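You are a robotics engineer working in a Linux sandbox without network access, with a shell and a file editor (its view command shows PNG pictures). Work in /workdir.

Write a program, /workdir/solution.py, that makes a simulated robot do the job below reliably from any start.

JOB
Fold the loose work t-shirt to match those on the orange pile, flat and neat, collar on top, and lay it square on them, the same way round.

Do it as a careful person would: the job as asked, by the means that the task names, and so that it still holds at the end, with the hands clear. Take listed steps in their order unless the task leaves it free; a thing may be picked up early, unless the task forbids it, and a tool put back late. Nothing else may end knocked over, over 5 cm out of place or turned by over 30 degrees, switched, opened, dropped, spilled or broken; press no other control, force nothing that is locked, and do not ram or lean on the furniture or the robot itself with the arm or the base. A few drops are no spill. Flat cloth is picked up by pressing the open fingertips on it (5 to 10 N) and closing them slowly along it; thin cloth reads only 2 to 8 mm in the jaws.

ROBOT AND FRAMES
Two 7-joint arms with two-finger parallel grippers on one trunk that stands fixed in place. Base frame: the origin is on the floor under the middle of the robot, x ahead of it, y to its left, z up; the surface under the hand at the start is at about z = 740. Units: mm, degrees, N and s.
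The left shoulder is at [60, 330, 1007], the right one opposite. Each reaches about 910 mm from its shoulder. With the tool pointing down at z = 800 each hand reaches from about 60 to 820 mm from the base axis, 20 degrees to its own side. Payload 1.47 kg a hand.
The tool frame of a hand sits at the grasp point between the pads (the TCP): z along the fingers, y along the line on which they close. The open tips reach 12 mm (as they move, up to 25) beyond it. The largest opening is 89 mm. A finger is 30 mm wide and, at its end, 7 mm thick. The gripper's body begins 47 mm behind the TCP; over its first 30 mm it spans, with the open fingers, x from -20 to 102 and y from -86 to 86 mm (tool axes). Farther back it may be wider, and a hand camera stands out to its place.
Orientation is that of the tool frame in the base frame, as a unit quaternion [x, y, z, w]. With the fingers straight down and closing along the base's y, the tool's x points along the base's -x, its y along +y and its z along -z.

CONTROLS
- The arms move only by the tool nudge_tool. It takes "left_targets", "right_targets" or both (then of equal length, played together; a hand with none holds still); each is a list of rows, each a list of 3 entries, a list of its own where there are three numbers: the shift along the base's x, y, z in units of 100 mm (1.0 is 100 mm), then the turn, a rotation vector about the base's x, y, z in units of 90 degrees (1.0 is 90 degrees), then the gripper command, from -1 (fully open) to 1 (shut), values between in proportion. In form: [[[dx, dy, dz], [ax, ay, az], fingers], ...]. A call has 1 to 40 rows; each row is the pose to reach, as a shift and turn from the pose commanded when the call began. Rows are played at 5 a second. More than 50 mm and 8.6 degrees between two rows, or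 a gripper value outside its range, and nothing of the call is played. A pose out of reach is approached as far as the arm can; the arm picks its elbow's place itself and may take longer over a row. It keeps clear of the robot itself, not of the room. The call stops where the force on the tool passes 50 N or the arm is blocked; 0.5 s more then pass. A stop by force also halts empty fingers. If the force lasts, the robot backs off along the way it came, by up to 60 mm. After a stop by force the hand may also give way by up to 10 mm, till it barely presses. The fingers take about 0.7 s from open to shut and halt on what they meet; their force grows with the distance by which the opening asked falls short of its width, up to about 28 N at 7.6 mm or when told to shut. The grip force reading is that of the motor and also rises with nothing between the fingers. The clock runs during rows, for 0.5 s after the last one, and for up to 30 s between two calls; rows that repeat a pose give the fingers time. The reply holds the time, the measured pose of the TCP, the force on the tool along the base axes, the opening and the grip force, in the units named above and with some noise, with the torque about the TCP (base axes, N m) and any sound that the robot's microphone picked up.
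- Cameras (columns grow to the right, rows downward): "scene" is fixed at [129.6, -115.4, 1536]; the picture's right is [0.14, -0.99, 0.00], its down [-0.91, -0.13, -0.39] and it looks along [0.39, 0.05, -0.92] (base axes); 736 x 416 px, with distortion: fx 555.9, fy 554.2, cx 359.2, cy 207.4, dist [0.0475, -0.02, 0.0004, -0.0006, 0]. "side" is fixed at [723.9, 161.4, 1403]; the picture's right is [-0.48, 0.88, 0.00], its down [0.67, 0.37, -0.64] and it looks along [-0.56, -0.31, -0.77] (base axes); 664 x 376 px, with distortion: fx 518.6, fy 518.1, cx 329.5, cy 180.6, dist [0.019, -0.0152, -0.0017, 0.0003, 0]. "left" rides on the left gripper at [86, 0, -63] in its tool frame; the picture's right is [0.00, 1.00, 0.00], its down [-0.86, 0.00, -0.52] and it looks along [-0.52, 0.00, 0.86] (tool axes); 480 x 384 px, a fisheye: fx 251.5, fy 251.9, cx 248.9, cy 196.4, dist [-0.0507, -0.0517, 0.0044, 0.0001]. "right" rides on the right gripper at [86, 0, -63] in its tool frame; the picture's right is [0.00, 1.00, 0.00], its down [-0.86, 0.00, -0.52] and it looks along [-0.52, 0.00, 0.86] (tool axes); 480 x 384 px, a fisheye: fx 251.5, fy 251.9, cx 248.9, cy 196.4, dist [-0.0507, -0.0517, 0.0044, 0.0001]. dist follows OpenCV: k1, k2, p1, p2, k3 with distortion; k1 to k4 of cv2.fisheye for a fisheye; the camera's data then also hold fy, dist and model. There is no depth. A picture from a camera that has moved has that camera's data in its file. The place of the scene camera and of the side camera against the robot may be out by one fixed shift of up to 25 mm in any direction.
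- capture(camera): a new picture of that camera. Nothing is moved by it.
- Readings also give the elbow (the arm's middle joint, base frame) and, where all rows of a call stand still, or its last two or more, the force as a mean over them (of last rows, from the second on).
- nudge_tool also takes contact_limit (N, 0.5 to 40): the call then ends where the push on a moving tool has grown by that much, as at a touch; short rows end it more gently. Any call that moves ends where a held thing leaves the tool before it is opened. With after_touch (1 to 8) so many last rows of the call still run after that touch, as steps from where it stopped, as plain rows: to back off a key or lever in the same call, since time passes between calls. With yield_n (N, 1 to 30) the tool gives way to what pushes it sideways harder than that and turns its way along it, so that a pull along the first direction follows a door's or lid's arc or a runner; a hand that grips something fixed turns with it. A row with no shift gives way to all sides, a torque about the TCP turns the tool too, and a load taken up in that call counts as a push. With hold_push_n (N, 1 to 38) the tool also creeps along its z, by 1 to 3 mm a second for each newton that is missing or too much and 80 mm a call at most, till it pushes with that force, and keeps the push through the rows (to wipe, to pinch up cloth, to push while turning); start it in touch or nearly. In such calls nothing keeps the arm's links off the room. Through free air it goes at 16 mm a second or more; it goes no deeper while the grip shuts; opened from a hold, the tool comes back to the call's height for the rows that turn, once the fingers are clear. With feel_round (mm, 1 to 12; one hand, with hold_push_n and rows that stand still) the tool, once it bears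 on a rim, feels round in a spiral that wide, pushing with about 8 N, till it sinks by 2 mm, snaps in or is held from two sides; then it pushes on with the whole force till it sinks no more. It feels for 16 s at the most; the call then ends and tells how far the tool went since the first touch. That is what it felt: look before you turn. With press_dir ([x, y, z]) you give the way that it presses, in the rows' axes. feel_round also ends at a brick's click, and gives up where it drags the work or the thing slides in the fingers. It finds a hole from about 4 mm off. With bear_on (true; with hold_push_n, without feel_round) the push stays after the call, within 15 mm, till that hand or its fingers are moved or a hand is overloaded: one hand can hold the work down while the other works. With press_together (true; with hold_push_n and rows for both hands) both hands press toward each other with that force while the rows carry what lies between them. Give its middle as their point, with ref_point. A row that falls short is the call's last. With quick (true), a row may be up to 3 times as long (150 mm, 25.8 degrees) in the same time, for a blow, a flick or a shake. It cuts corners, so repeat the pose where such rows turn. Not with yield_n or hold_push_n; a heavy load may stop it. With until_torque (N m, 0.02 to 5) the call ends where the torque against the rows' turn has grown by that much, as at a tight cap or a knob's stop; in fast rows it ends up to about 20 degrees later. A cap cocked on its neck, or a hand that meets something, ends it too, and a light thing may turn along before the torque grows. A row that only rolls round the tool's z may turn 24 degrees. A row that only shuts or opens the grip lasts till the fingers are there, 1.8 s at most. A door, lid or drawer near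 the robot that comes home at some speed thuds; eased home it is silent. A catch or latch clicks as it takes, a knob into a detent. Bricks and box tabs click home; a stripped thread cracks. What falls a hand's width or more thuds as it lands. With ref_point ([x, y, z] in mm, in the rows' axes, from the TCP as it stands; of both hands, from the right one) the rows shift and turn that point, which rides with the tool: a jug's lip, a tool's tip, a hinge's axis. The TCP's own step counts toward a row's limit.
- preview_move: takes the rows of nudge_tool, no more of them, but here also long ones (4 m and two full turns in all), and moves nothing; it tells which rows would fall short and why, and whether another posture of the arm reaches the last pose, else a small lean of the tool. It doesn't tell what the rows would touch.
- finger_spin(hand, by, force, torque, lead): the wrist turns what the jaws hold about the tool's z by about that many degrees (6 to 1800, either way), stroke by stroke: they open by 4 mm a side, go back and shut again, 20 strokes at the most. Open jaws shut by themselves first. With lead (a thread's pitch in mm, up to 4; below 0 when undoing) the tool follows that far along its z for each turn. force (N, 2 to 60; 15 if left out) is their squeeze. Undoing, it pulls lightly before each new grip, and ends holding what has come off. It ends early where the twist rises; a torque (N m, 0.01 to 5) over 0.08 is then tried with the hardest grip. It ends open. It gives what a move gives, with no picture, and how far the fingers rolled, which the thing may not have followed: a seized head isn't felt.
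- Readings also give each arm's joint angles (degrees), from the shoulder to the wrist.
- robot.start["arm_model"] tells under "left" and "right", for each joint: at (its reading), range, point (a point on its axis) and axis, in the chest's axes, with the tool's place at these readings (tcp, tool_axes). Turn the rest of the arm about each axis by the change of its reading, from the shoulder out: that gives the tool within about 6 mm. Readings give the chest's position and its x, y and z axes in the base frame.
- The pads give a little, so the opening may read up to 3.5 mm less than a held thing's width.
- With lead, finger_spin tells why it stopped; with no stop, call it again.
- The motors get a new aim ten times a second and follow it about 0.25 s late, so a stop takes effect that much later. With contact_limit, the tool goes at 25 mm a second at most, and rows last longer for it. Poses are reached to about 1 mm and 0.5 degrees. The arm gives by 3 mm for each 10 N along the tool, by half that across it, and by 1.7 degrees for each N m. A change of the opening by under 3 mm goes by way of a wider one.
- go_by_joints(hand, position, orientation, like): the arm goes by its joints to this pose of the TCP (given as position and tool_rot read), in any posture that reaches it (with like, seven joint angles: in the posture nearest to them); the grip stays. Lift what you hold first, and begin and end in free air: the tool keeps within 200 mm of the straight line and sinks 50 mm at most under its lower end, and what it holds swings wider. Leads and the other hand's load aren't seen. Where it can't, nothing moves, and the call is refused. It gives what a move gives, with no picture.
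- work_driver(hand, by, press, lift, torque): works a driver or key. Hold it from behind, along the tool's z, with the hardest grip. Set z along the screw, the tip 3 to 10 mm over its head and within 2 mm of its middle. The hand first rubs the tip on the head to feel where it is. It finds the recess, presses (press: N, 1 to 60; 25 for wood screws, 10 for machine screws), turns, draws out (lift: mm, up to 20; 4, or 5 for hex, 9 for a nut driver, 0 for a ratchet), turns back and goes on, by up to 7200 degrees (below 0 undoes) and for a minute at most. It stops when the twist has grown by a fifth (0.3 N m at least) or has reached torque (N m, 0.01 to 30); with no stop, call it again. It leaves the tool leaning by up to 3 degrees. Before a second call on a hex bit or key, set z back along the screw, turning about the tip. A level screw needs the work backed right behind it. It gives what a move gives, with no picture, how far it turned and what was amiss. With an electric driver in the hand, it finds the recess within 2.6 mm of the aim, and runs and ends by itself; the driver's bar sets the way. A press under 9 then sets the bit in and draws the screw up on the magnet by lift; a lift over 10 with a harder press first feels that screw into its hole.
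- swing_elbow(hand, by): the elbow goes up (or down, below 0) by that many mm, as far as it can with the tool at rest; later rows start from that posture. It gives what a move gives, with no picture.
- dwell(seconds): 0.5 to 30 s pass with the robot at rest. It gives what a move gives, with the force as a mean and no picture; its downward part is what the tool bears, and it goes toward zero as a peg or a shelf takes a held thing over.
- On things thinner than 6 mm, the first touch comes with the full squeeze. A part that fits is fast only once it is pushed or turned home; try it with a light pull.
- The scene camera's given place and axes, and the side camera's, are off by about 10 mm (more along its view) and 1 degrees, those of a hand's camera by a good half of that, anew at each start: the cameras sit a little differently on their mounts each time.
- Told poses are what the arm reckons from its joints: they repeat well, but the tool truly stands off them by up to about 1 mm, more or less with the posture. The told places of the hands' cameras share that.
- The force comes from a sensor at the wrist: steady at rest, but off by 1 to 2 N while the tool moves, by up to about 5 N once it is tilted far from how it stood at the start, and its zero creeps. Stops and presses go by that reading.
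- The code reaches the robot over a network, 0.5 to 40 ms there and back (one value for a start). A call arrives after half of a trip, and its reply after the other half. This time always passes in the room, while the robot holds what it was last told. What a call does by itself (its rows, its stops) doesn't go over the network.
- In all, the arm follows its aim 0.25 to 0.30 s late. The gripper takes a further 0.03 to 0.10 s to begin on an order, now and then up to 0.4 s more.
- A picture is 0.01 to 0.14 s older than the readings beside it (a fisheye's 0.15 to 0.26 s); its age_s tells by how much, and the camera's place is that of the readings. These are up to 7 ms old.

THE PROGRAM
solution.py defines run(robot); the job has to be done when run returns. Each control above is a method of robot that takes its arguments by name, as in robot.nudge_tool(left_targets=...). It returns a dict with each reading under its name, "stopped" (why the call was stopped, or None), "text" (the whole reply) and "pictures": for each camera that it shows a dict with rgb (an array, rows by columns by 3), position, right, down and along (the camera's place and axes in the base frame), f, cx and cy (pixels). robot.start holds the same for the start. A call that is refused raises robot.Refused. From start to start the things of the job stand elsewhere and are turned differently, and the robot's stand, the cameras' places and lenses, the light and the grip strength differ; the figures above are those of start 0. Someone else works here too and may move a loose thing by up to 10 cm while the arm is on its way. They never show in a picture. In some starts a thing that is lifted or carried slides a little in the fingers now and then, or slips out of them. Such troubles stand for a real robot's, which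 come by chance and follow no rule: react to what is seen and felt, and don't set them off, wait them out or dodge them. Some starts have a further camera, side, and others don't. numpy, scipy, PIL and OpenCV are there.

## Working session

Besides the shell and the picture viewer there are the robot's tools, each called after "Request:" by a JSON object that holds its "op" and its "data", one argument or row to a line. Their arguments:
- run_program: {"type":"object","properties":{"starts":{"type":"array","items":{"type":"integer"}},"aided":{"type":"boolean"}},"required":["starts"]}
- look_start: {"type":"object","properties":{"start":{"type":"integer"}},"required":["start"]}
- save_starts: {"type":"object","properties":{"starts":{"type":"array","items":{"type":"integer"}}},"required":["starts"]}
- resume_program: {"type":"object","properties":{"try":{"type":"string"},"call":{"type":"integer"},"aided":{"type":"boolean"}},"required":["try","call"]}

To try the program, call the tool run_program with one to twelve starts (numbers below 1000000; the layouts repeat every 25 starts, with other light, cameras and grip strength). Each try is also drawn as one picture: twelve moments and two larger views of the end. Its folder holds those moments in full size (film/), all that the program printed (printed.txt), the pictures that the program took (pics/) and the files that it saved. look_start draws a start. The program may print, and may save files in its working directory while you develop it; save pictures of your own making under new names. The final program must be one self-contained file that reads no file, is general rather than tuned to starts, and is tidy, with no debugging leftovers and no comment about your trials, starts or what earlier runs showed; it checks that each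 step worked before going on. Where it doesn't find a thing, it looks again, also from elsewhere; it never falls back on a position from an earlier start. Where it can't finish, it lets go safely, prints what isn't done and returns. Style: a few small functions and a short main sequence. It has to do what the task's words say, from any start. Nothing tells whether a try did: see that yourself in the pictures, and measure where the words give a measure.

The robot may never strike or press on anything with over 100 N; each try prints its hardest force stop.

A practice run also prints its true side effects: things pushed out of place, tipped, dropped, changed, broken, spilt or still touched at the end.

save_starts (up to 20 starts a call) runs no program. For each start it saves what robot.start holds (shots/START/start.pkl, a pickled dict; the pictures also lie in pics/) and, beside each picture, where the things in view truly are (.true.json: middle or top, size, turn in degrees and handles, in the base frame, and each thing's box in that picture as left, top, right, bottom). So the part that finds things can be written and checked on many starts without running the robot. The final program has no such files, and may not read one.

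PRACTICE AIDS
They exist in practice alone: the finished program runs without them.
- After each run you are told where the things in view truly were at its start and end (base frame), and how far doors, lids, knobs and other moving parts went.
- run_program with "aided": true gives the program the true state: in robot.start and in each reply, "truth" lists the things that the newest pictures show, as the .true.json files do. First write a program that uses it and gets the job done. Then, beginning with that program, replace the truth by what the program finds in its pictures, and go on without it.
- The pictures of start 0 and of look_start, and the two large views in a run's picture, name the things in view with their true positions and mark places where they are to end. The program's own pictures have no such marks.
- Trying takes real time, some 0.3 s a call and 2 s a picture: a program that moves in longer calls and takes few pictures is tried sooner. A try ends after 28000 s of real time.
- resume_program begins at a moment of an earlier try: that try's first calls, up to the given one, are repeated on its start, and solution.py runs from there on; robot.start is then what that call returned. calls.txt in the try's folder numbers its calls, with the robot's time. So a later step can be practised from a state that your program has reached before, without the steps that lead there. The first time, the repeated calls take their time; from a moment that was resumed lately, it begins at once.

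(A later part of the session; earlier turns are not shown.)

```bash
cd /workdir; cat > dev/lib2.py <<'EOF'
import time
import traceback
import numpy as np
import cv2
from scipy.spatial.transform import Rotation as Rot

HANDS = ("left", "right")
SIDE = {"left": 1, "right": -1}
SHOULDER = {"left": np.array([60.0, 330, 1007]), "right": np.array([60.0, -330, 1007])}
DOWN = Rot.from_quat([0, 1, 0, 0])
TIP = 25.0
TABLE = 741.0
T0 = time.time()
LOG = []


class Trouble(Exception):
    pass


def log(*a):
    LOG.append(" ".join(str(x) for x in a))
    open("log.txt", "w").write("\n".join(LOG) + "\n")


def truth(r, tag):
    for t in r.get("truth") or []:
        log("TRUTH", tag, {k: v for k, v in t.items() if k in ("name", "centre", "yaw", "corners", "own_corners", "neck", "top_z")})


def brief(r, tag=""):
    I = lambda v: [int(round(x)) for x in v]
    log(tag, "t=%.1f wall=%.0f" % (r["clock"], time.time() - T0), r["stopped"] or "", *[f"| {h[0]} p={I(r[h+'_position'])} F={r[h+'_contact_force']} w={r[h+'_gripper_width']} g={r[h+'_finger_force']} q={I(r[h+'_joint angles'])}" for h in HANDS])


def unit(v):
    v = np.asarray(v, float)
    return v / np.linalg.norm(v)


def heading(v):
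    return float(np.degrees(np.arctan2(v[1], v[0])))


def along(deg):
    return np.array([np.cos(np.radians(deg)), np.sin(np.radians(deg))])


def pose(xy, z, yaw, lean=(0, 0)):
    """Fingertip place, turn about the vertical, and the lean of the fingers (degrees toward x and y)."""
    return np.array([xy[0], xy[1], z, yaw, lean[0], lean[1]], float)


def up(p, dz):
    return p + [0, 0, dz, 0, 0, 0]


def tool_frame(p):
    rot = Rot.from_rotvec([p[5], -p[4], 0], degrees=True) * Rot.from_euler("z", p[3], degrees=True) * DOWN
    return p[:3] - rot.apply([0, 0, TIP]), rot


def stretch(hand, p):
    tcp, rot = tool_frame(p)
    z = rot.apply([0, 0, 1])
    d = tcp - 247 * z - SHOULDER[hand]
    return np.hypot(d @ z, np.linalg.norm(d - (d @ z) * z) - 76)


def reachable(hand, p, way=None, most=625):
    out = unit(p[:2] - SHOULDER[hand][:2])
    way = out if way is None else way * np.sign(way @ out)
    tries = [p + np.r_[0, 0, 0, 0, a * way] for a in np.arange(0, 80, 1.0)]
    need = np.array([stretch(hand, q) for q in tries])
    return tries[int(np.argmax(need <= most)) if need.min() <= most else int(need.argmin())]


class Arms:
    def __init__(self, robot):
        self.robot = robot
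        self.last = robot.start
        fresh = robot.start["clock"] < 0.01
        self.at = {h: self.measured(h, 0 if fresh else 150 * SIDE[h]) for h in HANDS}
        self.gap = {h: (0 if self.width(h) < 12 else self.width(h)) for h in HANDS}

    def width(self, h):
        return self.last[h + "_gripper_width"]

    def frame(self, h):
        return np.array(self.last[h + "_position"], float), Rot.from_quat(self.last[h + "_tool_rot"])

    def measured(self, h, near):
        tcp, rot = self.frame(h)
        z = rot.apply([0, 0, 1])
        lean = z[:2] * np.degrees(np.arccos(np.clip(-z[2], -1, 1))) / max(np.hypot(*z[:2]), 1e-9)
        flat = Rot.from_rotvec([lean[1], -lean[0], 0], degrees=True).inv() * rot * DOWN.inv()
        yaw = flat.as_rotvec(degrees=True)[2]
        tip = tcp + TIP * z
        return pose(tip, tip[2], near + (yaw - near + 180) % 360 - 180, lean)

    def home(self, h, p=None):
        p = pose((450, 330 * SIDE[h]), 1080, 180 * SIDE[h]) if p is None else p
        tcp, rot = tool_frame(p)
        turn = -SIDE[h] * heading(p[:2] - SHOULDER[h][:2])
        self.last = self.robot.go_by_joints(hand=h, position=tcp.tolist(), orientation=rot.as_quat().tolist(), like=[turn, -10, 0, 105, 0, 85, SIDE[h] * p[3] - 180 + turn])
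        self.at[h] = p

    def play(self, paths, gaps=None, **kw):
        n = max(len(p) for p in paths.values())
        for a in range(0, n, 40):
            args, rows = {}, range(a, min(n, a + 40))
            for h, path in paths.items():
                p0, r0 = self.frame(h)
                args[h + "_targets"] = []
                for i in rows:
                    self.at[h] = path[min(i, len(path) - 1)]
                    if gaps and h in gaps:
                        self.gap[h] = gaps[h][min(i, len(gaps[h]) - 1)]
                    p, r = tool_frame(self.at[h])
                    args[h + "_targets"].append([((p - p0) / 100).tolist(), ((r * r0.inv()).as_rotvec(degrees=True) / 90).tolist(), float(np.clip(1 - self.gap[h] / 44.5, -1, 1))])
            self.last = self.robot.nudge_tool(**args, **kw)
            short = [x for x in self.last["text"].split("\n") if "out of reach" in x or "short" in x]
            if self.last["stopped"] or short or "hold_push_n" in kw:
                for h in paths:
                    self.at[h] = self.measured(h, self.at[h][3])
            if self.last["stopped"] or short:
                log("TROUBLE:", self.last["stopped"], short)
                break
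        return self.last

    def move(self, ways, step=40.0, gap=None, ease=0, **kw):
        """Both hands through their waypoints together."""
        ways = {h: np.vstack([self.at[h], w]) for h, w in ways.items()}
        turn = 22.0 if kw.get("quick") else 7.5
        cost = np.zeros(len(next(iter(ways.values()))) - 1)
        for w in ways.values():
            d = np.diff(w, axis=0)
            angle = np.abs(d[:, 3]) + np.linalg.norm(d[:, 4:], axis=1)
            cost = np.maximum(cost, np.maximum(np.linalg.norm(d[:, :3], axis=1) / step, angle / turn))
        s = np.r_[0, np.cumsum(cost + 1e-6)]
        n = int(np.ceil(s[-1])) + ease
        speed = np.minimum(1, np.minimum(np.arange(1, n + 1), np.arange(n, 0, -1)) / (ease + 1))
        t = np.cumsum(speed) / speed.sum() * s[-1]
        paths = {h: np.array([np.interp(t, s, c) for c in w.T]).T for h, w in ways.items()}
        gaps = None if gap is None else {h: [gap] for h in ways}
        return self.play(paths, gaps, **kw)

    def shot(self, cam):
        self.seen = self.robot.capture(camera=cam)
        return self.seen["pictures"][cam]


def both(*ps):
    return {h: [p[h] for p in ps] for h in HANDS}


def pinch(A, goals, width=36, force=4.0):
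    A.move({h: [up(p, 60)] for h, p in goals.items()}, step=110, gap=width, quick=True)
    if AIR:
        return brief(A.last, "air pinch")
    A.move({h: [up(p, 1)] for h, p in goals.items()}, step=25)
    gaps = [width] * 2 + list(np.arange(width - 6, 7, -6.0)) + [0]
    brief(A.play({h: [A.at[h]] * len(gaps) for h in goals}, {h: gaps for h in goals}, hold_push_n=force, press_dir=[0, 0, -1]), "pinch")


def let_go(A, hands, width=30, rise=70):
    A.play({h: [A.at[h]] * 2 for h in hands}, {h: [width] for h in hands})
    brief(A.move({h: [up(A.at[h], rise)] for h in hands}, step=20), "let go")


def run(robot):
    try:
        job(robot)
    except Exception:
        log(traceback.format_exc())
        print("crashed")
EOF
cat > dev/e4.py <<'EOF'

AIR = 60
NECKS = {(664, 34): 0, (664, 58): 1, (660, 46): 2, (677, 13): 3, (687, 39): 4, (715, 93): 5, (674, 164): 6, (686, 110): 7, (706, 20): 8, (693, 101): 9, (648, 1): 10, (730, 116): 11, (663, 6): 12, (670, 3): 13, (696, 66): 14, (661, 84): 15, (633, 50): 16, (668, 51): 17, (656, -3): 18, (695, 25): 19, (642, 100): 20, (646, 59): 21, (667, -31): 22, (739, 102): 23, (692, 32): 24}


def held(mid, z, h, tilt, span, slope=90, back=0):
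    """Both hands on the fold; the packet runs from them toward heading h, sloping down by slope."""
    t, d = along(h - 90), along(h)
    st, ct, sb, cb = np.sin(np.radians(tilt)), np.cos(np.radians(tilt)), np.sin(np.radians(slope)), np.cos(np.radians(slope))
    e = np.r_[t * ct - d * st * cb, st * sb] * span / 2
    c = np.r_[mid, z]
    ridge = heading(e)
    ridge = h - 90 + (ridge - h + 90 + 180) % 360 - 180
    lean = tilt * sb * along(ridge) + back * along(ridge + 90)
    return {"left": reachable("left", pose(c - e, (c - e)[2], ridge + 180, lean), most=628), "right": reachable("right", pose(c + e, (c + e)[2], ridge, lean - 5 * along(ridge)))}


def job(robot):
    A = Arms(robot)
    t = robot.start["truth"][0]
    HL, HR, SR, SL = [np.array(c[:2], float) for c in t["own_corners"]]
    N = np.array(t["neck"][:2], float)
    lay = NECKS.get((int(N[0]), int(N[1])), -1)
    log("layout", lay)
    for h in HANDS:
        A.home(h); brief(A.last, "home")
    A.move({"left": [pose((390, 60), 1130, 180)], "right": [pose((390, -540), 1130, -180)]}, step=110, quick=True)
    A.shot("left"); A.shot("right"); truth(A.seen, "pile")
    pile = max([x for x in A.seen["truth"] if "folded" in x["name"]], key=lambda x: x["centre"][2])
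    A.move({"left": [pose((540, -20), 1130, 330)], "right": [pose((540, -620), 1130, -30)]}, step=110, quick=True)
    A.shot("left"); A.shot("right"); brief(A.last, "survey")
    eu = unit(SL - SR); ev = np.array([-eu[1], eu[0]]); yaw = heading(-ev)
    e = unit(HL - HR); n = np.array([e[1], -e[0]]); a = heading(n)
    hem = HR + (104 + 15) * e - 3 * n
    g = pose(hem, TABLE + 6, a + 270, -6 * n)
    A.move({"right": [pose((500, -400), 1000, -180)], "left": [up(g, 200)]}, step=110, quick=True)
    pinch(A, {"left": g}, 36, 2.5)
    top = pose(N + 330 * ev - 20 * eu, TABLE + 285, yaw + 230)
    mid = (top + g) / 2 + [0, 0, 30, 0, 0, 0]
    brief(A.move({"left": [up(A.at["left"], 40) - np.r_[20 * n, 0, 0, 0, 0], mid, top]}, step=35, ease=1), "hem up")
    sh = reachable("right", pose(N + 28 * ev - 136 * eu, TABLE + 2, yaw - 180), ev)
    pinch(A, {"right": sh}, 36, 5)
    x0, y0, D, lean = 300, 60, 640, 70
    def pair(x, z, d=D, dz=0, ll=lean):
        return {"left": pose((x + 15, y0 + d / 2), z, 180, (0, -ll)), "right": pose((x, y0 - d / 2), z + dz, -270)}
    first = {"left": up(A.at["left"], 10), "right": up(A.at["right"], 120) + [-20, 0, 0, 0, 0, 0]}
    brief(A.move(both(first, pair(x0 + 30, TABLE + 400, D - 60, 0, lean / 2), pair(x0, TABLE + 555)), step=40, ease=2), "hang")
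    brief(A.move(both(pair(x0 + 20, TABLE + 520, D, 5), pair(x0 + 290, TABLE + 275, D, 35, lean * .7)), step=35, ease=1), "phase 1")
    brief(A.move(both(pair(x0 + 150, TABLE + 150, D, 15, lean * .6), pair(x0 - 10, TABLE + 15 + AIR, D, 0, lean * .4)), step=35, ease=1), "phase 2")
    let_go(A, HANDS)
    brief(A.move({"left": [pose((430, 260), 1100, 90, (0, 0))], "right": [pose((430, -200), 1100, -180, (0, 0))]}, step=110, gap=89, quick=True), "look")
    ym = -285 + 347
    near, far = x0 - 22, x0 - 22 + 286
    inside = 12
    goals = {"left": pose((far - inside, ym), TABLE + 8, 0, (-5, 0)), "right": pose((near + inside, ym), TABLE + 8, -180, (5, 0))}
    pinch(A, goals, 44, 7)
    Wd = far - near - 2 * inside
    c0 = (A.at["left"][:2] + A.at["right"][:2]) / 2
    brief(A.move(both(held(c0, TABLE + 160, -90, 0, Wd), held(c0, TABLE + 400, -90, 0, Wd)), step=35, ease=1), "half")
    P = np.array(pile["centre"][:2], float); ph = pile["yaw"] + 90; ptop = pile["centre"][2] + 10
    M = P - along(ph) * 176
    NL = M + along(ph + 90) * Wd / 2
    for tilt in range(0, 37):
        if np.linalg.norm(NL + along(ph + tilt) * (355 * np.cos(np.radians(tilt)) + 20) - SHOULDER["left"][:2]) < 885:
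            break
    h = ph + tilt
    d = along(h)
    far_s = 355 * np.cos(np.radians(tilt)) + 143 * np.sin(np.radians(tilt))
    log("pile", P, ph, "NL", NL, np.linalg.norm(NL - SHOULDER["left"][:2]), "tilt", tilt, "far", far_s)
    def at(s, slope, back=0, lift=0):
        b = np.radians(slope)
        return held(M + d * s * (1 - np.cos(b)), ptop + 15 + s * np.sin(b) + lift, h, tilt, Wd, slope, back)
    over = at(far_s + 15, 90, 0, 15)
    om = (over["left"][:3] + over["right"][:3]) / 2
    way = [held(c0 + (om[:2] - c0) * k ** 2, TABLE + 400 + (om[2] - TABLE - 400) * min(1, 2 * k), -90 + (h + 90) * min(1, k * 1.25), tilt * k ** 2, Wd) for k in np.linspace(0.1, 1, 10)]
    brief(A.move(both(*way), step=35, ease=2), "over pile")
    s0 = Wd / 2 * np.sin(np.radians(tilt)) + 40
    way = [at(far_s + (s0 - far_s) * k, 90 - 35 * k, 20 * k, AIR * k) for k in np.linspace(0, 1, 8)] + [at(s0, b, 20, AIR) for b in (35, 15, 0)]
    brief(A.move(both(*way), step=30, ease=1), "laid")
    A.move({"left": [A.at["left"] + [-10, 50, 60, 0, 0, 0]], "right": [up(A.at["right"], 80)]}, step=20)
    brief(A.move({"left": [pose((400, 100), 1050, 90)], "right": [pose(P, 1150, -90)]}, step=110, gap=89, quick=True), "end")
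EOF
cat dev/lib2.py dev/e4.py > solution.py
```

```text
(no output)
```

Request:
{"op": "run_program", "data": {
  "starts": [10,12,13,14,15,16,17,18,19,20,21,23],
  "aided": true
}}

```text
start 10: the program ran to its end; ended at 55 s after 24 calls; force stops 0; side effects: none; picture: runs/009_start10/film.png
truly, at the start (base frame, mm): loose work t-shirt middle [442.0, 35.0, 744.0], its own corners (two of the hem, then the upper outer ends) [[487.0, 346.0, 746.0], [616.0, -131.0, 746.0], [489.0, -350.0, 741.0], [546.0, 372.0, 741.0]], the middle of its top edge [648.0, 1.0, 742.0], 64% lying open
truly, at the end (base frame, mm): loose work t-shirt middle [442.0, 35.0, 744.0], its own corners (two of the hem, then the upper outer ends) [[487.0, 346.0, 746.0], [616.0, -131.0, 746.0], [489.0, -350.0, 741.0], [546.0, 372.0, 741.0]], the middle of its top edge [648.0, 1.0, 742.0], 64% lying open; folded orange t-shirt middle [404.0, -609.0, 789.0], turned -89.0 degrees; folded orange t-shirt middle [414.0, -611.0, 769.0], turned -88.0 degrees; folded orange t-shirt middle [420.0, -608.0, 749.0], turned -90.0 degrees

start 12: the program ran to its end; ended at 56 s after 24 calls; force stops 0; side effects: none; picture: runs/009_start12/film.png
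truly, at the start (base frame, mm): loose work t-shirt middle [454.0, 27.0, 744.0], its own corners (two of the hem, then the upper outer ends) [[480.0, 340.0, 747.0], [638.0, -128.0, 746.0], [525.0, -354.0, 741.0], [538.0, 370.0, 741.0]], the middle of its top edge [663.0, 6.0, 742.0], 64% lying open
truly, at the end (base frame, mm): loose work t-shirt middle [454.0, 27.0, 744.0], its own corners (two of the hem, then the upper outer ends) [[480.0, 340.0, 747.0], [638.0, -128.0, 746.0], [525.0, -354.0, 741.0], [538.0, 370.0, 741.0]], the middle of its top edge [663.0, 6.0, 742.0], 64% lying open; folded orange t-shirt middle [452.0, -568.0, 789.0], turned -95.0 degrees; folded orange t-shirt middle [461.0, -578.0, 769.0], turned -94.0 degrees; folded orange t-shirt middle [467.0, -576.0, 749.0], turned -97.0 degrees

start 13: the program ran to its end; ended at 56 s after 24 calls; force stops 0; side effects: none; picture: runs/009_start13/film.png
truly, at the start (base frame, mm): loose work t-shirt middle [461.0, 23.0, 744.0], its own corners (two of the hem, then the upper outer ends) [[485.0, 336.0, 747.0], [646.0, -131.0, 746.0], [535.0, -357.0, 741.0], [542.0, 366.0, 741.0]], the middle of its top edge [670.0, 3.0, 742.0], 64% lying open
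truly, at the end (base frame, mm): loose work t-shirt middle [461.0, 23.0, 744.0], its own corners (two of the hem, then the upper outer ends) [[485.0, 336.0, 747.0], [646.0, -131.0, 746.0], [535.0, -357.0, 741.0], [542.0, 366.0, 741.0]], the middle of its top edge [670.0, 3.0, 742.0], 64% lying open; folded orange t-shirt middle [415.0, -599.0, 789.0], turned -97.0 degrees; folded orange t-shirt middle [424.0, -612.0, 769.0], turned -96.0 degrees; folded orange t-shirt middle [430.0, -608.0, 749.0], turned -98.0 degrees

start 14: the program ran to its end; ended at 53 s after 24 calls; force stops 0; side effects: none; picture: runs/009_start14/film.png
truly, at the start (base frame, mm): loose work t-shirt middle [489.0, 100.0, 744.0], its own corners (two of the hem, then the upper outer ends) [[534.0, 411.0, 747.0], [664.0, -66.0, 746.0], [537.0, -285.0, 741.0], [594.0, 437.0, 741.0]], the middle of its top edge [696.0, 66.0, 742.0], 64% lying open
truly, at the end (base frame, mm): loose work t-shirt middle [489.0, 100.0, 744.0], its own corners (two of the hem, then the upper outer ends) [[534.0, 411.0, 747.0], [664.0, -66.0, 746.0], [537.0, -285.0, 741.0], [594.0, 437.0, 741.0]], the middle of its top edge [696.0, 66.0, 742.0], 64% lying open; folded orange t-shirt middle [464.0, -519.0, 789.0], turned -98.0 degrees; folded orange t-shirt middle [472.0, -533.0, 769.0], turned -97.0 degrees; folded orange t-shirt middle [478.0, -526.0, 749.0], turned -100.0 degrees

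start 15: the program ran to its end; ended at 56 s after 24 calls; force stops 0; side effects: none; picture: runs/009_start15/film.png
truly, at the start (base frame, mm): loose work t-shirt middle [451.0, 79.0, 744.0], its own corners (two of the hem, then the upper outer ends) [[437.0, 392.0, 747.0], [653.0, -52.0, 746.0], [570.0, -290.0, 741.0], [490.0, 429.0, 741.0]], the middle of its top edge [661.0, 84.0, 742.0], 64% lying open
truly, at the end (base frame, mm): loose work t-shirt middle [451.0, 79.0, 744.0], its own corners (two of the hem, then the upper outer ends) [[437.0, 392.0, 747.0], [653.0, -52.0, 746.0], [570.0, -290.0, 741.0], [490.0, 429.0, 741.0]], the middle of its top edge [661.0, 84.0, 742.0], 64% lying open; folded orange t-shirt middle [410.0, -604.0, 789.0], turned -86.0 degrees; folded orange t-shirt middle [419.0, -604.0, 769.0], turned -85.0 degrees; folded orange t-shirt middle [424.0, -600.0, 749.0], turned -88.0 degrees

start 16: the program ran to its end; ended at 55 s after 24 calls; force stops 0; side effects: none; picture: runs/009_start16/film.png
truly, at the start (base frame, mm): loose work t-shirt middle [426.0, 75.0, 744.0], its own corners (two of the hem, then the upper outer ends) [[456.0, 388.0, 747.0], [607.0, -83.0, 746.0], [491.0, -307.0, 741.0], [514.0, 417.0, 741.0]], the middle of its top edge [633.0, 50.0, 742.0], 64% lying open
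truly, at the end (base frame, mm): loose work t-shirt middle [426.0, 75.0, 744.0], its own corners (two of the hem, then the upper outer ends) [[456.0, 388.0, 747.0], [607.0, -83.0, 746.0], [491.0, -307.0, 741.0], [514.0, 417.0, 741.0]], the middle of its top edge [633.0, 50.0, 742.0], 64% lying open; folded orange t-shirt middle [485.0, -571.0, 789.0], turned -99.0 degrees; folded orange t-shirt middle [493.0, -585.0, 769.0], turned -98.0 degrees; folded orange t-shirt middle [499.0, -577.0, 749.0], turned -101.0 degrees

start 17: the program ran to its end; ended at 55 s after 24 calls; force stops 0; side effects: none; picture: runs/009_start17/film.png
truly, at the start (base frame, mm): loose work t-shirt middle [459.0, 69.0, 744.0], its own corners (two of the hem, then the upper outer ends) [[480.0, 382.0, 747.0], [646.0, -83.0, 746.0], [536.0, -311.0, 741.0], [537.0, 413.0, 741.0]], the middle of its top edge [668.0, 51.0, 742.0], 64% lying open
truly, at the end (base frame, mm): loose work t-shirt middle [459.0, 69.0, 744.0], its own corners (two of the hem, then the upper outer ends) [[480.0, 382.0, 747.0], [646.0, -83.0, 746.0], [536.0, -311.0, 741.0], [537.0, 413.0, 741.0]], the middle of its top edge [668.0, 51.0, 742.0], 64% lying open; folded orange t-shirt middle [445.0, -596.0, 789.0], turned -96.0 degrees; folded orange t-shirt middle [454.0, -608.0, 769.0], turned -95.0 degrees; folded orange t-shirt middle [459.0, -605.0, 749.0], turned -98.0 degrees

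start 18: the program ran to its end; ended at 54 s after 24 calls; force stops 0; side effects: none; picture: runs/009_start18/film.png
truly, at the start (base frame, mm): loose work t-shirt middle [450.0, 32.0, 744.0], its own corners (two of the hem, then the upper outer ends) [[495.0, 342.0, 746.0], [623.0, -135.0, 746.0], [496.0, -353.0, 741.0], [555.0, 368.0, 741.0]], the middle of its top edge [656.0, -3.0, 742.0], 64% lying open
truly, at the end (base frame, mm): loose work t-shirt middle [450.0, 32.0, 744.0], its own corners (two of the hem, then the upper outer ends) [[495.0, 342.0, 746.0], [623.0, -135.0, 746.0], [496.0, -353.0, 741.0], [555.0, 368.0, 741.0]], the middle of its top edge [656.0, -3.0, 742.0], 64% lying open; folded orange t-shirt middle [449.0, -585.0, 789.0], turned -90.0 degrees; folded orange t-shirt middle [458.0, -588.0, 769.0], turned -88.0 degrees; folded orange t-shirt middle [466.0, -585.0, 749.0], turned -91.0 degrees

start 19: the program ran to its end; ended at 63 s after 24 calls; force stops 0; side effects: none; picture: runs/009_start19/film.png
truly, at the start (base frame, mm): loose work t-shirt middle [486.0, 44.0, 744.0], its own corners (two of the hem, then the upper outer ends) [[508.0, 357.0, 746.0], [672.0, -109.0, 746.0], [562.0, -336.0, 741.0], [565.0, 388.0, 741.0]], the middle of its top edge [695.0, 25.0, 742.0], 64% lying open
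truly, at the end (base frame, mm): loose work t-shirt middle [486.0, 44.0, 744.0], its own corners (two of the hem, then the upper outer ends) [[508.0, 357.0, 746.0], [672.0, -109.0, 746.0], [562.0, -336.0, 741.0], [565.0, 388.0, 741.0]], the middle of its top edge [695.0, 25.0, 742.0], 64% lying open; folded orange t-shirt middle [551.0, -582.0, 789.0], turned -78.0 degrees; folded orange t-shirt middle [559.0, -586.0, 769.0], turned -77.0 degrees; folded orange t-shirt middle [564.0, -576.0, 749.0], turned -80.0 degrees

start 20: the program ran to its end; ended at 55 s after 24 calls; force stops 0; side effects: none; picture: runs/009_start20/film.png
truly, at the start (base frame, mm): loose work t-shirt middle [433.0, 116.0, 744.0], its own corners (two of the hem, then the upper outer ends) [[451.0, 429.0, 747.0], [621.0, -35.0, 746.0], [513.0, -263.0, 741.0], [508.0, 461.0, 741.0]], the middle of its top edge [642.0, 100.0, 742.0], 64% lying open; folded orange t-shirt middle [423.0, -520.0, 789.0], turned -98.0 degrees
truly, at the end (base frame, mm): loose work t-shirt middle [433.0, 116.0, 744.0], its own corners (two of the hem, then the upper outer ends) [[451.0, 429.0, 747.0], [621.0, -35.0, 746.0], [513.0, -263.0, 741.0], [508.0, 461.0, 741.0]], the middle of its top edge [642.0, 100.0, 742.0], 64% lying open; folded orange t-shirt middle [423.0, -520.0, 789.0], turned -98.0 degrees; folded orange t-shirt middle [432.0, -534.0, 769.0], turned -97.0 degrees; folded orange t-shirt middle [437.0, -528.0, 749.0], turned -100.0 degrees

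start 21: the program ran to its end; ended at 56 s after 24 calls; force stops 0; side effects: none; picture: runs/009_start21/film.png
truly, at the start (base frame, mm): loose work t-shirt middle [436.0, 57.0, 744.0], its own corners (two of the hem, then the upper outer ends) [[427.0, 371.0, 747.0], [637.0, -77.0, 746.0], [550.0, -314.0, 741.0], [481.0, 407.0, 741.0]], the middle of its top edge [646.0, 59.0, 742.0], 64% lying open
truly, at the end (base frame, mm): loose work t-shirt middle [436.0, 57.0, 744.0], its own corners (two of the hem, then the upper outer ends) [[427.0, 371.0, 747.0], [637.0, -77.0, 746.0], [550.0, -314.0, 741.0], [481.0, 407.0, 741.0]], the middle of its top edge [646.0, 59.0, 742.0], 64% lying open; folded orange t-shirt middle [417.0, -595.0, 789.0], turned -90.0 degrees; folded orange t-shirt middle [426.0, -598.0, 769.0], turned -89.0 degrees; folded orange t-shirt middle [433.0, -595.0, 749.0], turned -91.0 degrees

start 23: the program ran to its end; ended at 55 s after 24 calls; force stops 0; side effects: none; picture: runs/009_start23/film.png
truly, at the start (base frame, mm): loose work t-shirt middle [530.0, 119.0, 744.0], its own corners (two of the hem, then the upper outer ends) [[550.0, 432.0, 747.0], [717.0, -32.0, 746.0], [608.0, -261.0, 741.0], [607.0, 463.0, 741.0]], the middle of its top edge [739.0, 102.0, 742.0], 64% lying open
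truly, at the end (base frame, mm): loose work t-shirt middle [530.0, 119.0, 744.0], its own corners (two of the hem, then the upper outer ends) [[550.0, 432.0, 747.0], [717.0, -32.0, 746.0], [608.0, -261.0, 741.0], [607.0, 463.0, 741.0]], the middle of its top edge [739.0, 102.0, 742.0], 64% lying open; folded orange t-shirt middle [529.0, -457.0, 789.0], turned -96.0 degrees; folded orange t-shirt middle [539.0, -469.0, 769.0], turned -95.0 degrees; folded orange t-shirt middle [544.0, -466.0, 749.0], turned -97.0 degrees
```

```bash
cd /workdir; grep -v TRUTH runs/009_start19/log.txt | sed 's/F=\[[^]]*\] w=[0-9.]* g=[0-9.]* //g'; for s in runs/009_*; do echo $s; grep -h "TROUBLE\|^pile\|Error" $s/log.txt | cut -c1-260; done; grep -h "^laid\|^over pile\|^hang" runs/009_*/log.txt | sed 's/F=\[[^]]*\] w=[0-9.]* g=[0-9.]* //g' | sort
```

```text
layout 19
home t=3.7 wall=2  | l p=[450, 330, 1104] q=[1, -16, -1, 111, 0, 85, 0] | r p=[374, -117, 1074] q=[62, -21, -23, 119, -8, 81, -138]
home t=7.2 wall=4  | l p=[450, 330, 1105] q=[1, -17, -1, 111, 0, 85, 0] | r p=[450, -331, 1104] q=[0, -17, 0, 111, 0, 85, 0]
survey t=13.7 wall=14  | l p=[538, -18, 1157] q=[-134, -50, 108, 18, 60, 122, 176] | r p=[539, -621, 1155] q=[-48, 25, 26, 54, -11, 102, -176]
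air pinch t=16.7 wall=16  | l p=[633, 4, 833] q=[-120, -69, 111, 62, 64, 88, 113] | r p=[499, -400, 1025] q=[-36, -7, 26, 114, 3, 72, -12]
hem up t=20.4 wall=18  | l p=[364, 4, 1050] q=[-47, -42, 69, 108, 38, 90, 66] | r p=[500, -400, 1025] q=[-36, -7, 26, 114, 3, 72, -12]
air pinch t=21.9 wall=19  | l p=[364, 4, 1050] q=[-47, -42, 69, 108, 38, 90, 66] | r p=[666, -110, 827] q=[-2, 47, 32, 78, -26, 62, 34]
hang t=26.9 wall=22  | l p=[313, 404, 1305] q=[-33, -8, -23, 92, 60, 143, -19] | r p=[300, -261, 1322] q=[-24, -23, 21, 72, 10, 129, 92]
phase 1 t=30.8 wall=26  | l p=[606, 398, 1032] q=[-18, 28, -10, 78, 47, 100, -31] | r p=[590, -261, 1077] q=[-20, 13, 31, 85, -6, 84, 102]
phase 2 t=34.8 wall=28  | l p=[306, 392, 838] q=[-19, -19, -14, 160, 24, 56, -48] | r p=[290, -259, 841] q=[-8, -40, 30, 170, 25, 49, 89]
let go t=37.1 wall=30  | l p=[305, 392, 908] q=[-21, -29, -12, 155, 19, 70, -40] | r p=[290, -261, 911] q=[-8, -51, 24, 163, 20, 66, 89]
look t=39.6 wall=32  | l p=[430, 261, 1125] q=[4, -18, 5, 109, 2, 89, -81] | r p=[430, -200, 1125] q=[4, -16, 12, 107, 3, 88, 16]
air pinch t=41.5 wall=33  | l p=[554, 62, 834] q=[16, 30, 14, 99, -5, 56, -149] | r p=[287, 62, 834] q=[19, 10, 42, 133, -17, 38, 74]
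half t=44.4 wall=36  | l p=[551, 63, 1165] q=[18, 24, 17, 54, -7, 102, -148] | r p=[288, 62, 1166] q=[17, -5, 42, 89, -1, 92, 59]
pile [ 551. -582.] 12.0 NL [ 351.60959077 -490.45512189] 870.7369065700262 tilt 18 far 381.814493480397
over pile t=51.3 wall=40  | l p=[645, -295, 1194] q=[42, 47, 9, 52, -4, 10, -13] | r p=[768, -520, 1282] q=[-12, 26, 0, 54, -13, 52, -129]
laid t=57.6 wall=45  | l p=[338, -476, 891] q=[81, 64, -17, 53, -27, 21, 23] | r p=[398, -751, 898] q=[-121, 42, 74, 110, -25, 54, -141]
end t=62.5 wall=50  | l p=[400, 100, 1075] q=[57, -14, -20, 113, -5, 80, -52] | r p=[551, -584, 1174] q=[-58, 34, 62, 48, -32, 111, -103]
runs/009_start10
pile [ 404. -609.] 1.0 NL [ 225.74054041 -481.09157547] 827.8523241070479 tilt 14 far 379.04981389873126
TROUBLE: None ['left hand out of reach, approached as far as the arm can: row 15 (row 15: joint 1 at its end (1 is at the shoulder); short by 13.0 mm and 3.0 degrees)']
TROUBLE: None ['left hand out of reach, approached as far as the arm can: row 6 (row 6: joint 1 at its end (1 is at the shoulder); short by 14.0 mm and 2.0 degrees)']
TROUBLE: None ['right hand out of reach, approached as far as the arm can: row 4 (row 4: the arm is stretched; short by 7.0 mm and 0.0 degrees)']
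runs/009_start12
pile [ 452. -568.] -5.0 NL [ 288.08713544 -422.15908383] 785.9815702253245 tilt 19 far 382.2153404251309
TROUBLE: None ['left hand out of reach, approached as far as the arm can: row 17 (row 17: joint 1 at its end (1 is at the shoulder); short by 14.0 mm and 2.0 degrees)']
TROUBLE: None ['left hand out of reach, approached as far as the arm can: row 5 (row 5: joint 1 at its end (1 is at the shoulder); short by 10.0 mm and 1.0 degrees)']
TROUBLE: None ['right hand out of reach, approached as far as the arm can: row 3 (row 3: the arm is stretched; short by 6.0 mm and 0.0 degrees)']
runs/009_start13
pile [ 415. -599.] -7.0 NL [ 256.2767613 -447.5274497] 801.9186380522578 tilt 20 far 382.4997608745681
TROUBLE: None ['left hand out of reach, approached as far as the arm can: row 17 (row 17: joint 1 at its end (1 is at the shoulder); short by 23.0 mm and 4.0 degrees)']
TROUBLE: None ['left hand out of reach, approached as far as the arm can: row 5 (row 5: joint 1 at its end (1 is at the shoulder); short by 19.0 mm and 3.0 degrees)']
TROUBLE: None ['right hand out of reach, approached as far as the arm can: row 3 (row 3: the arm is stretched; short by 7.0 mm and 0.0 degrees)']
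runs/009_start14
pile [ 464. -519.] -8.0 NL [ 307.94449613 -364.78041723] 737.6966187535148 tilt 16 far 380.66404393993406
TROUBLE: None ['left hand out of reach, approached as far as the arm can: row 17 (row 17: joint 1 at its end (1 is at the shoulder); short by 22.0 mm and 4.0 degrees)']
TROUBLE: None ['left hand out of reach, approached as far as the arm can: row 5 (row 5: joint 1 at its end (1 is at the shoulder); short by 9.0 mm and 1.0 degrees)']
TROUBLE: None ['right hand out of reach, approached as far as the arm can: row 3 (row 3: the arm is stretched; short by 7.0 mm and 0.0 degrees)']
runs/009_start15
pile [ 410. -604.] 4.0 NL [ 225.29062909 -485.59624879] 832.1768039993549 tilt 12 far 376.9737700474406
TROUBLE: None ['left hand out of reach, approached as far as the arm can: row 15 (row 15: joint 1 at its end (1 is at the shoulder); short by 6.0 mm and 1.0 degrees)']
TROUBLE: None ['left hand out of reach, approached as far as the arm can: row 6 (row 6: joint 1 at its end (1 is at the shoulder); short by 15.0 mm and 2.0 degrees)']
TROUBLE: None ['right hand out of reach, approached as far as the arm can: row 4 (row 4: the arm is stretched; short by 4.0 mm and 0.0 degrees)']
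runs/009_start16
pile [ 485. -571.] -9.0 NL [ 331.65976698 -414.08036153] 792.1203276113979 tilt 25 far 382.1736758269308
TROUBLE: None ['left hand out of reach, approached as far as the arm can: row 19 (row 19: joint 1 at its end (1 is at the shoulder); short by 14.0 mm and 2.0 degrees)']
TROUBLE: None ['left hand out of reach, approached as far as the arm can: row 5 (row 5: joint 1 at its end (1 is at the shoulder); short by 28.0 mm and 4.0 degrees)']
TROUBLE: None ['right hand out of reach, approached as far as the arm can: row 3 (row 3: the arm is stretched; short by 8.0 mm and 0.0 degrees)']
runs/009_start17
pile [ 445. -596.] -6.0 NL [ 283.6573751  -447.32062217] 808.857200679696 tilt 22 far 382.71901122968495
TROUBLE: None ['left hand out of reach, approached as far as the arm can: row 17 (row 17: joint 1 at its end (1 is at the shoulder); short by 20.0 mm and 4.0 degrees)']
TROUBLE: None ['left hand out of reach, approached as far as the arm can: row 5 (row 5: joint 1 at its end (1 is at the shoulder); short by 4.0 mm and 0.0 degrees)']
TROUBLE: None ['right hand out of reach, approached as far as the arm can: row 3 (row 3: the arm is stretched; short by 6.0 mm and 0.0 degrees)']
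runs/009_start18
pile [ 449. -585.] 0.0 NL [ 273. -454.] 812.4192267542663 tilt 16 far 380.66404393993406
TROUBLE: None ['left hand out of reach, approached as far as the arm can: row 16 (row 16: joint 1 at its end (1 is at the shoulder); short by 4.0 mm and 0.0 degrees)']
TROUBLE: None ['left hand out of reach, approached as far as the arm can: row 6 (row 6: joint 1 at its end (1 is at the shoulder); short by 28.0 mm and 4.0 degrees)']
TROUBLE: None ['right hand out of reach, approached as far as the arm can: row 3 (row 3: the arm is stretched; short by 4.0 mm and 0.0 degrees)']
runs/009_start19
pile [ 551. -582.] 12.0 NL [ 351.60959077 -490.45512189] 870.7369065700262 tilt 18 far 381.814493480397
runs/009_start20
pile [ 423. -520.] -8.0 NL [ 266.94449613 -365.78041723] 725.9038596621358 tilt 12 far 376.9737700474406
TROUBLE: None ['left hand out of reach, approached as far as the arm can: row 15 (row 15: joint 1 at its end (1 is at the shoulder); short by 3.0 mm and 1.0 degrees)']
TROUBLE: None ['left hand out of reach, approached as far as the arm can: row 5 (row 5: joint 1 at its end (1 is at the shoulder); short by 5.0 mm and 1.0 degrees)']
TROUBLE: None ['right hand out of reach, approached as far as the arm can: row 4 (row 4: the arm is stretched; short by 12.0 mm and 0.0 degrees)']
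runs/009_start21
pile [ 417. -595.] 0.0 NL [ 241. -464.] 814.3690809454887 tilt 15 far 379.91479178227974
TROUBLE: None ['left hand out of reach, approached as far as the arm can: row 16 (row 16: joint 1 at its end (1 is at the shoulder); short by 14.0 mm and 2.0 degrees)']
TROUBLE: None ['left hand out of reach, approached as far as the arm can: row 5 (row 5: joint 1 at its end (1 is at the shoulder); short by 14.0 mm and 2.0 degrees)']
TROUBLE: None ['right hand out of reach, approached as far as the arm can: row 4 (row 4: the arm is stretched; short by 18.0 mm and 0.0 degrees)']
runs/009_start23
pile [ 529. -457.] -6.0 NL [ 367.6573751  -308.32062217] 708.5945788284165 tilt 15 far 379.91479178227974
TROUBLE: None ['left hand out of reach, approached as far as the arm can: row 19 (row 19: joint 1 at its end (1 is at the shoulder); short by 6.0 mm and 1.0 degrees)']
TROUBLE: None ['left hand out of reach, approached as far as the arm can: row 5 (row 5: joint 1 at its end (1 is at the shoulder); short by 24.0 mm and 4.0 degrees)']
TROUBLE: None ['right hand out of reach, approached as far as the arm can: row 3 (row 3: the arm is stretched; short by 6.0 mm and 0.0 degrees)']
hang t=26.3 wall=23  | l p=[315, 403, 1305] q=[92, -94, -31, 100, -14, 100, 59] | r p=[301, -261, 1322] q=[-24, -23, 21, 72, 10, 128, 92]
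hang t=26.5 wall=27  | l p=[314, 403, 1304] q=[92, -95, -30, 101, -15, 100, 60] | r p=[300, -259, 1321] q=[-28, -24, 23, 73, 12, 128, 90]
hang t=26.9 wall=22  | l p=[313, 404, 1305] q=[-33, -8, -23, 92, 60, 143, -19] | r p=[300, -261, 1322] q=[-24, -23, 21, 72, 10, 129, 92]
hang t=27.6 wall=24  | l p=[314, 404, 1305] q=[82, -88, -38, 101, -6, 98, 51] | r p=[298, -258, 1319] q=[-17, -23, 18, 74, 8, 128, 95]
hang t=27.9 wall=25  | l p=[314, 404, 1305] q=[90, 8, -152, 91, 64, 150, -23] | r p=[298, -259, 1319] q=[-23, -24, 20, 74, 10, 128, 92]
hang t=28.0 wall=24  | l p=[315, 403, 1305] q=[95, -96, -28, 100, -17, 101, 62] | r p=[300, -258, 1322] q=[-28, -24, 23, 72, 12, 129, 90]
hang t=28.1 wall=24  | l p=[315, 404, 1305] q=[86, -91, -35, 101, -9, 99, 54] | r p=[299, -257, 1320] q=[-20, -23, 20, 73, 9, 128, 93]
hang t=28.6 wall=25  | l p=[315, 403, 1304] q=[87, -92, -34, 101, -10, 99, 55] | r p=[300, -259, 1321] q=[-29, -24, 23, 73, 12, 128, 90]
hang t=28.9 wall=24  | l p=[316, 404, 1304] q=[91, -94, -32, 101, -13, 100, 59] | r p=[299, -258, 1320] q=[-27, -24, 22, 74, 12, 128, 91]
hang t=28.9 wall=26  | l p=[314, 404, 1305] q=[91, -94, -31, 100, -13, 100, 59] | r p=[300, -261, 1321] q=[-27, -24, 22, 73, 11, 128, 91]
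hang t=29.1 wall=25  | l p=[315, 404, 1304] q=[91, 8, -153, 91, 64, 149, -24] | r p=[299, -259, 1319] q=[-24, -24, 21, 74, 10, 128, 92]
hang t=29.4 wall=25  | l p=[315, 404, 1305] q=[89, 8, -152, 91, 64, 150, -24] | r p=[300, -261, 1320] q=[-26, -24, 22, 73, 11, 128, 91]
laid t=49.2 wall=49  | l p=[552, -163, 1207] q=[175, -44, -93, 67, -53, 66, -17] | r p=[592, -451, 1260] q=[-8, 11, -1, 59, -8, 94, -108]
laid t=49.7 wall=41  | l p=[589, -154, 1204] q=[175, -49, -90, 64, -59, 65, -23] | r p=[610, -437, 1261] q=[-4, 12, -4, 59, -8, 91, -102]
laid t=50.5 wall=44  | l p=[525, -166, 1211] q=[176, -42, -93, 68, -50, 69, -20] | r p=[544, -448, 1255] q=[-6, 5, -5, 66, -6, 98, -105]
laid t=51.0 wall=42  | l p=[551, -156, 1203] q=[176, -47, -90, 65, -54, 70, -18] | r p=[587, -427, 1272] q=[-4, 10, -1, 60, -12, 94, -105]
laid t=51.6 wall=42  | l p=[580, -152, 1195] q=[176, -49, -91, 64, -56, 67, -15] | r p=[638, -432, 1276] q=[-8, 14, 6, 57, -17, 86, -107]
laid t=51.7 wall=48  | l p=[564, -142, 1211] q=[176, -45, -92, 64, -54, 71, -31] | r p=[543, -415, 1252] q=[0, 6, -8, 64, -5, 102, -93]
laid t=52.3 wall=47  | l p=[532, -151, 1212] q=[176, -41, -94, 65, -48, 72, -21] | r p=[556, -435, 1259] q=[-4, 8, -5, 61, -6, 100, -106]
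laid t=52.4 wall=46  | l p=[640, -139, 1201] q=[176, -52, -93, 62, -63, 60, -21] | r p=[684, -424, 1257] q=[-3, 18, -3, 57, -8, 77, -103]
laid t=52.4 wall=49  | l p=[539, -155, 1208] q=[176, -44, -92, 65, -50, 71, -20] | r p=[567, -447, 1270] q=[-5, 9, -3, 59, -10, 98, -106]
laid t=52.6 wall=43  | l p=[561, -151, 1206] q=[175, -47, -91, 64, -54, 70, -19] | r p=[593, -428, 1268] q=[-6, 11, 0, 58, -10, 94, -104]
laid t=53.3 wall=48  | l p=[525, -163, 1212] q=[176, -43, -91, 68, -53, 70, -18] | r p=[546, -444, 1250] q=[-1, 5, -10, 67, -5, 97, -106]
laid t=57.6 wall=45  | l p=[338, -476, 891] q=[81, 64, -17, 53, -27, 21, 23] | r p=[398, -751, 898] q=[-121, 42, 74, 110, -25, 54, -141]
over pile t=47.3 wall=46  | l p=[525, -42, 1231] q=[176, -38, -95, 52, -43, 98, -34] | r p=[522, -310, 1266] q=[1, 8, 4, 56, -3, 112, -86]
over pile t=47.9 wall=39  | l p=[553, -47, 1229] q=[175, -41, -92, 52, -48, 94, -38] | r p=[554, -333, 1268] q=[2, 10, 0, 55, -4, 106, -89]
over pile t=48.4 wall=39  | l p=[524, -40, 1228] q=[175, -40, -91, 51, -45, 100, -34] | r p=[535, -321, 1275] q=[2, 8, 3, 56, -7, 108, -90]
over pile t=48.5 wall=41  | l p=[510, -24, 1234] q=[176, -37, -93, 51, -44, 104, -41] | r p=[484, -302, 1261] q=[3, 3, 2, 63, -1, 114, -80]
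over pile t=50.0 wall=40  | l p=[548, -63, 1220] q=[176, -44, -90, 52, -49, 93, -25] | r p=[582, -332, 1281] q=[-2, 11, 9, 55, -13, 100, -95]
over pile t=50.1 wall=45  | l p=[539, -35, 1233] q=[175, -40, -91, 51, -49, 99, -46] | r p=[489, -298, 1258] q=[7, 3, -2, 63, 0, 113, -74]
over pile t=50.2 wall=40  | l p=[533, -40, 1230] q=[175, -38, -95, 52, -42, 97, -35] | r p=[538, -319, 1272] q=[1, 9, 4, 55, -6, 109, -88]
over pile t=50.5 wall=45  | l p=[514, -39, 1233] q=[175, -36, -95, 52, -41, 99, -37] | r p=[507, -317, 1265] q=[3, 7, 0, 58, -2, 113, -86]
over pile t=50.5 wall=47  | l p=[519, -54, 1229] q=[175, -40, -91, 53, -44, 97, -33] | r p=[524, -340, 1274] q=[1, 8, 1, 55, -6, 112, -92]
over pile t=50.8 wall=43  | l p=[591, -54, 1226] q=[176, -44, -91, 51, -54, 88, -31] | r p=[615, -323, 1268] q=[3, 13, 0, 56, -5, 94, -93]
over pile t=51.3 wall=40  | l p=[645, -295, 1194] q=[42, 47, 9, 52, -4, 10, -13] | r p=[768, -520, 1282] q=[-12, 26, 0, 54, -13, 52, -129]
over pile t=51.5 wall=46  | l p=[509, -30, 1235] q=[176, -38, -90, 51, -46, 104, -38] | r p=[485, -300, 1257] q=[8, 2, -4, 66, 0, 112, -80]
```

```bash
cd /workdir; python - <<'EOF'
s=open('dev/e4.py').read()
s=s.replace('''    A.move({"left": [pose((390, 60), 1130, 180)], "right": [pose((390, -540), 1130, -180)]}, step=110, quick=True)
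''','''    A.move({"left": [pose((470, 130), 1100, 90)], "right": [pose((470, -630), 1100, -90)]}, step=110, quick=True)
''').replace('''{"left": [pose((540, -20), 1130, 330)], "right": [pose((540, -620), 1130, -30)]}''','''{"left": [pose((470, -30), 1100, 270)], "right": [pose((470, -470), 1100, -270)]}''')
s=s.replace('''    A.move({"right": [pose((500, -400), 1000, -180)], "left": [up(g, 200)]}, step=110, quick=True)
''','''    A.home("right", pose((500, -400), 1000, -180)); A.home("left", up(g, 200))
''')
s=s.replace('''    pinch(A, goals, 44, 7)
''','''    for h in HANDS:
        A.home(h, up(goals[h], 200))
    pinch(A, goals, 44, 7)
''')
open('dev/e4.py','w').write(s)
EOF
cat dev/lib2.py dev/e4.py > solution.py
```

```text
(no output)
```

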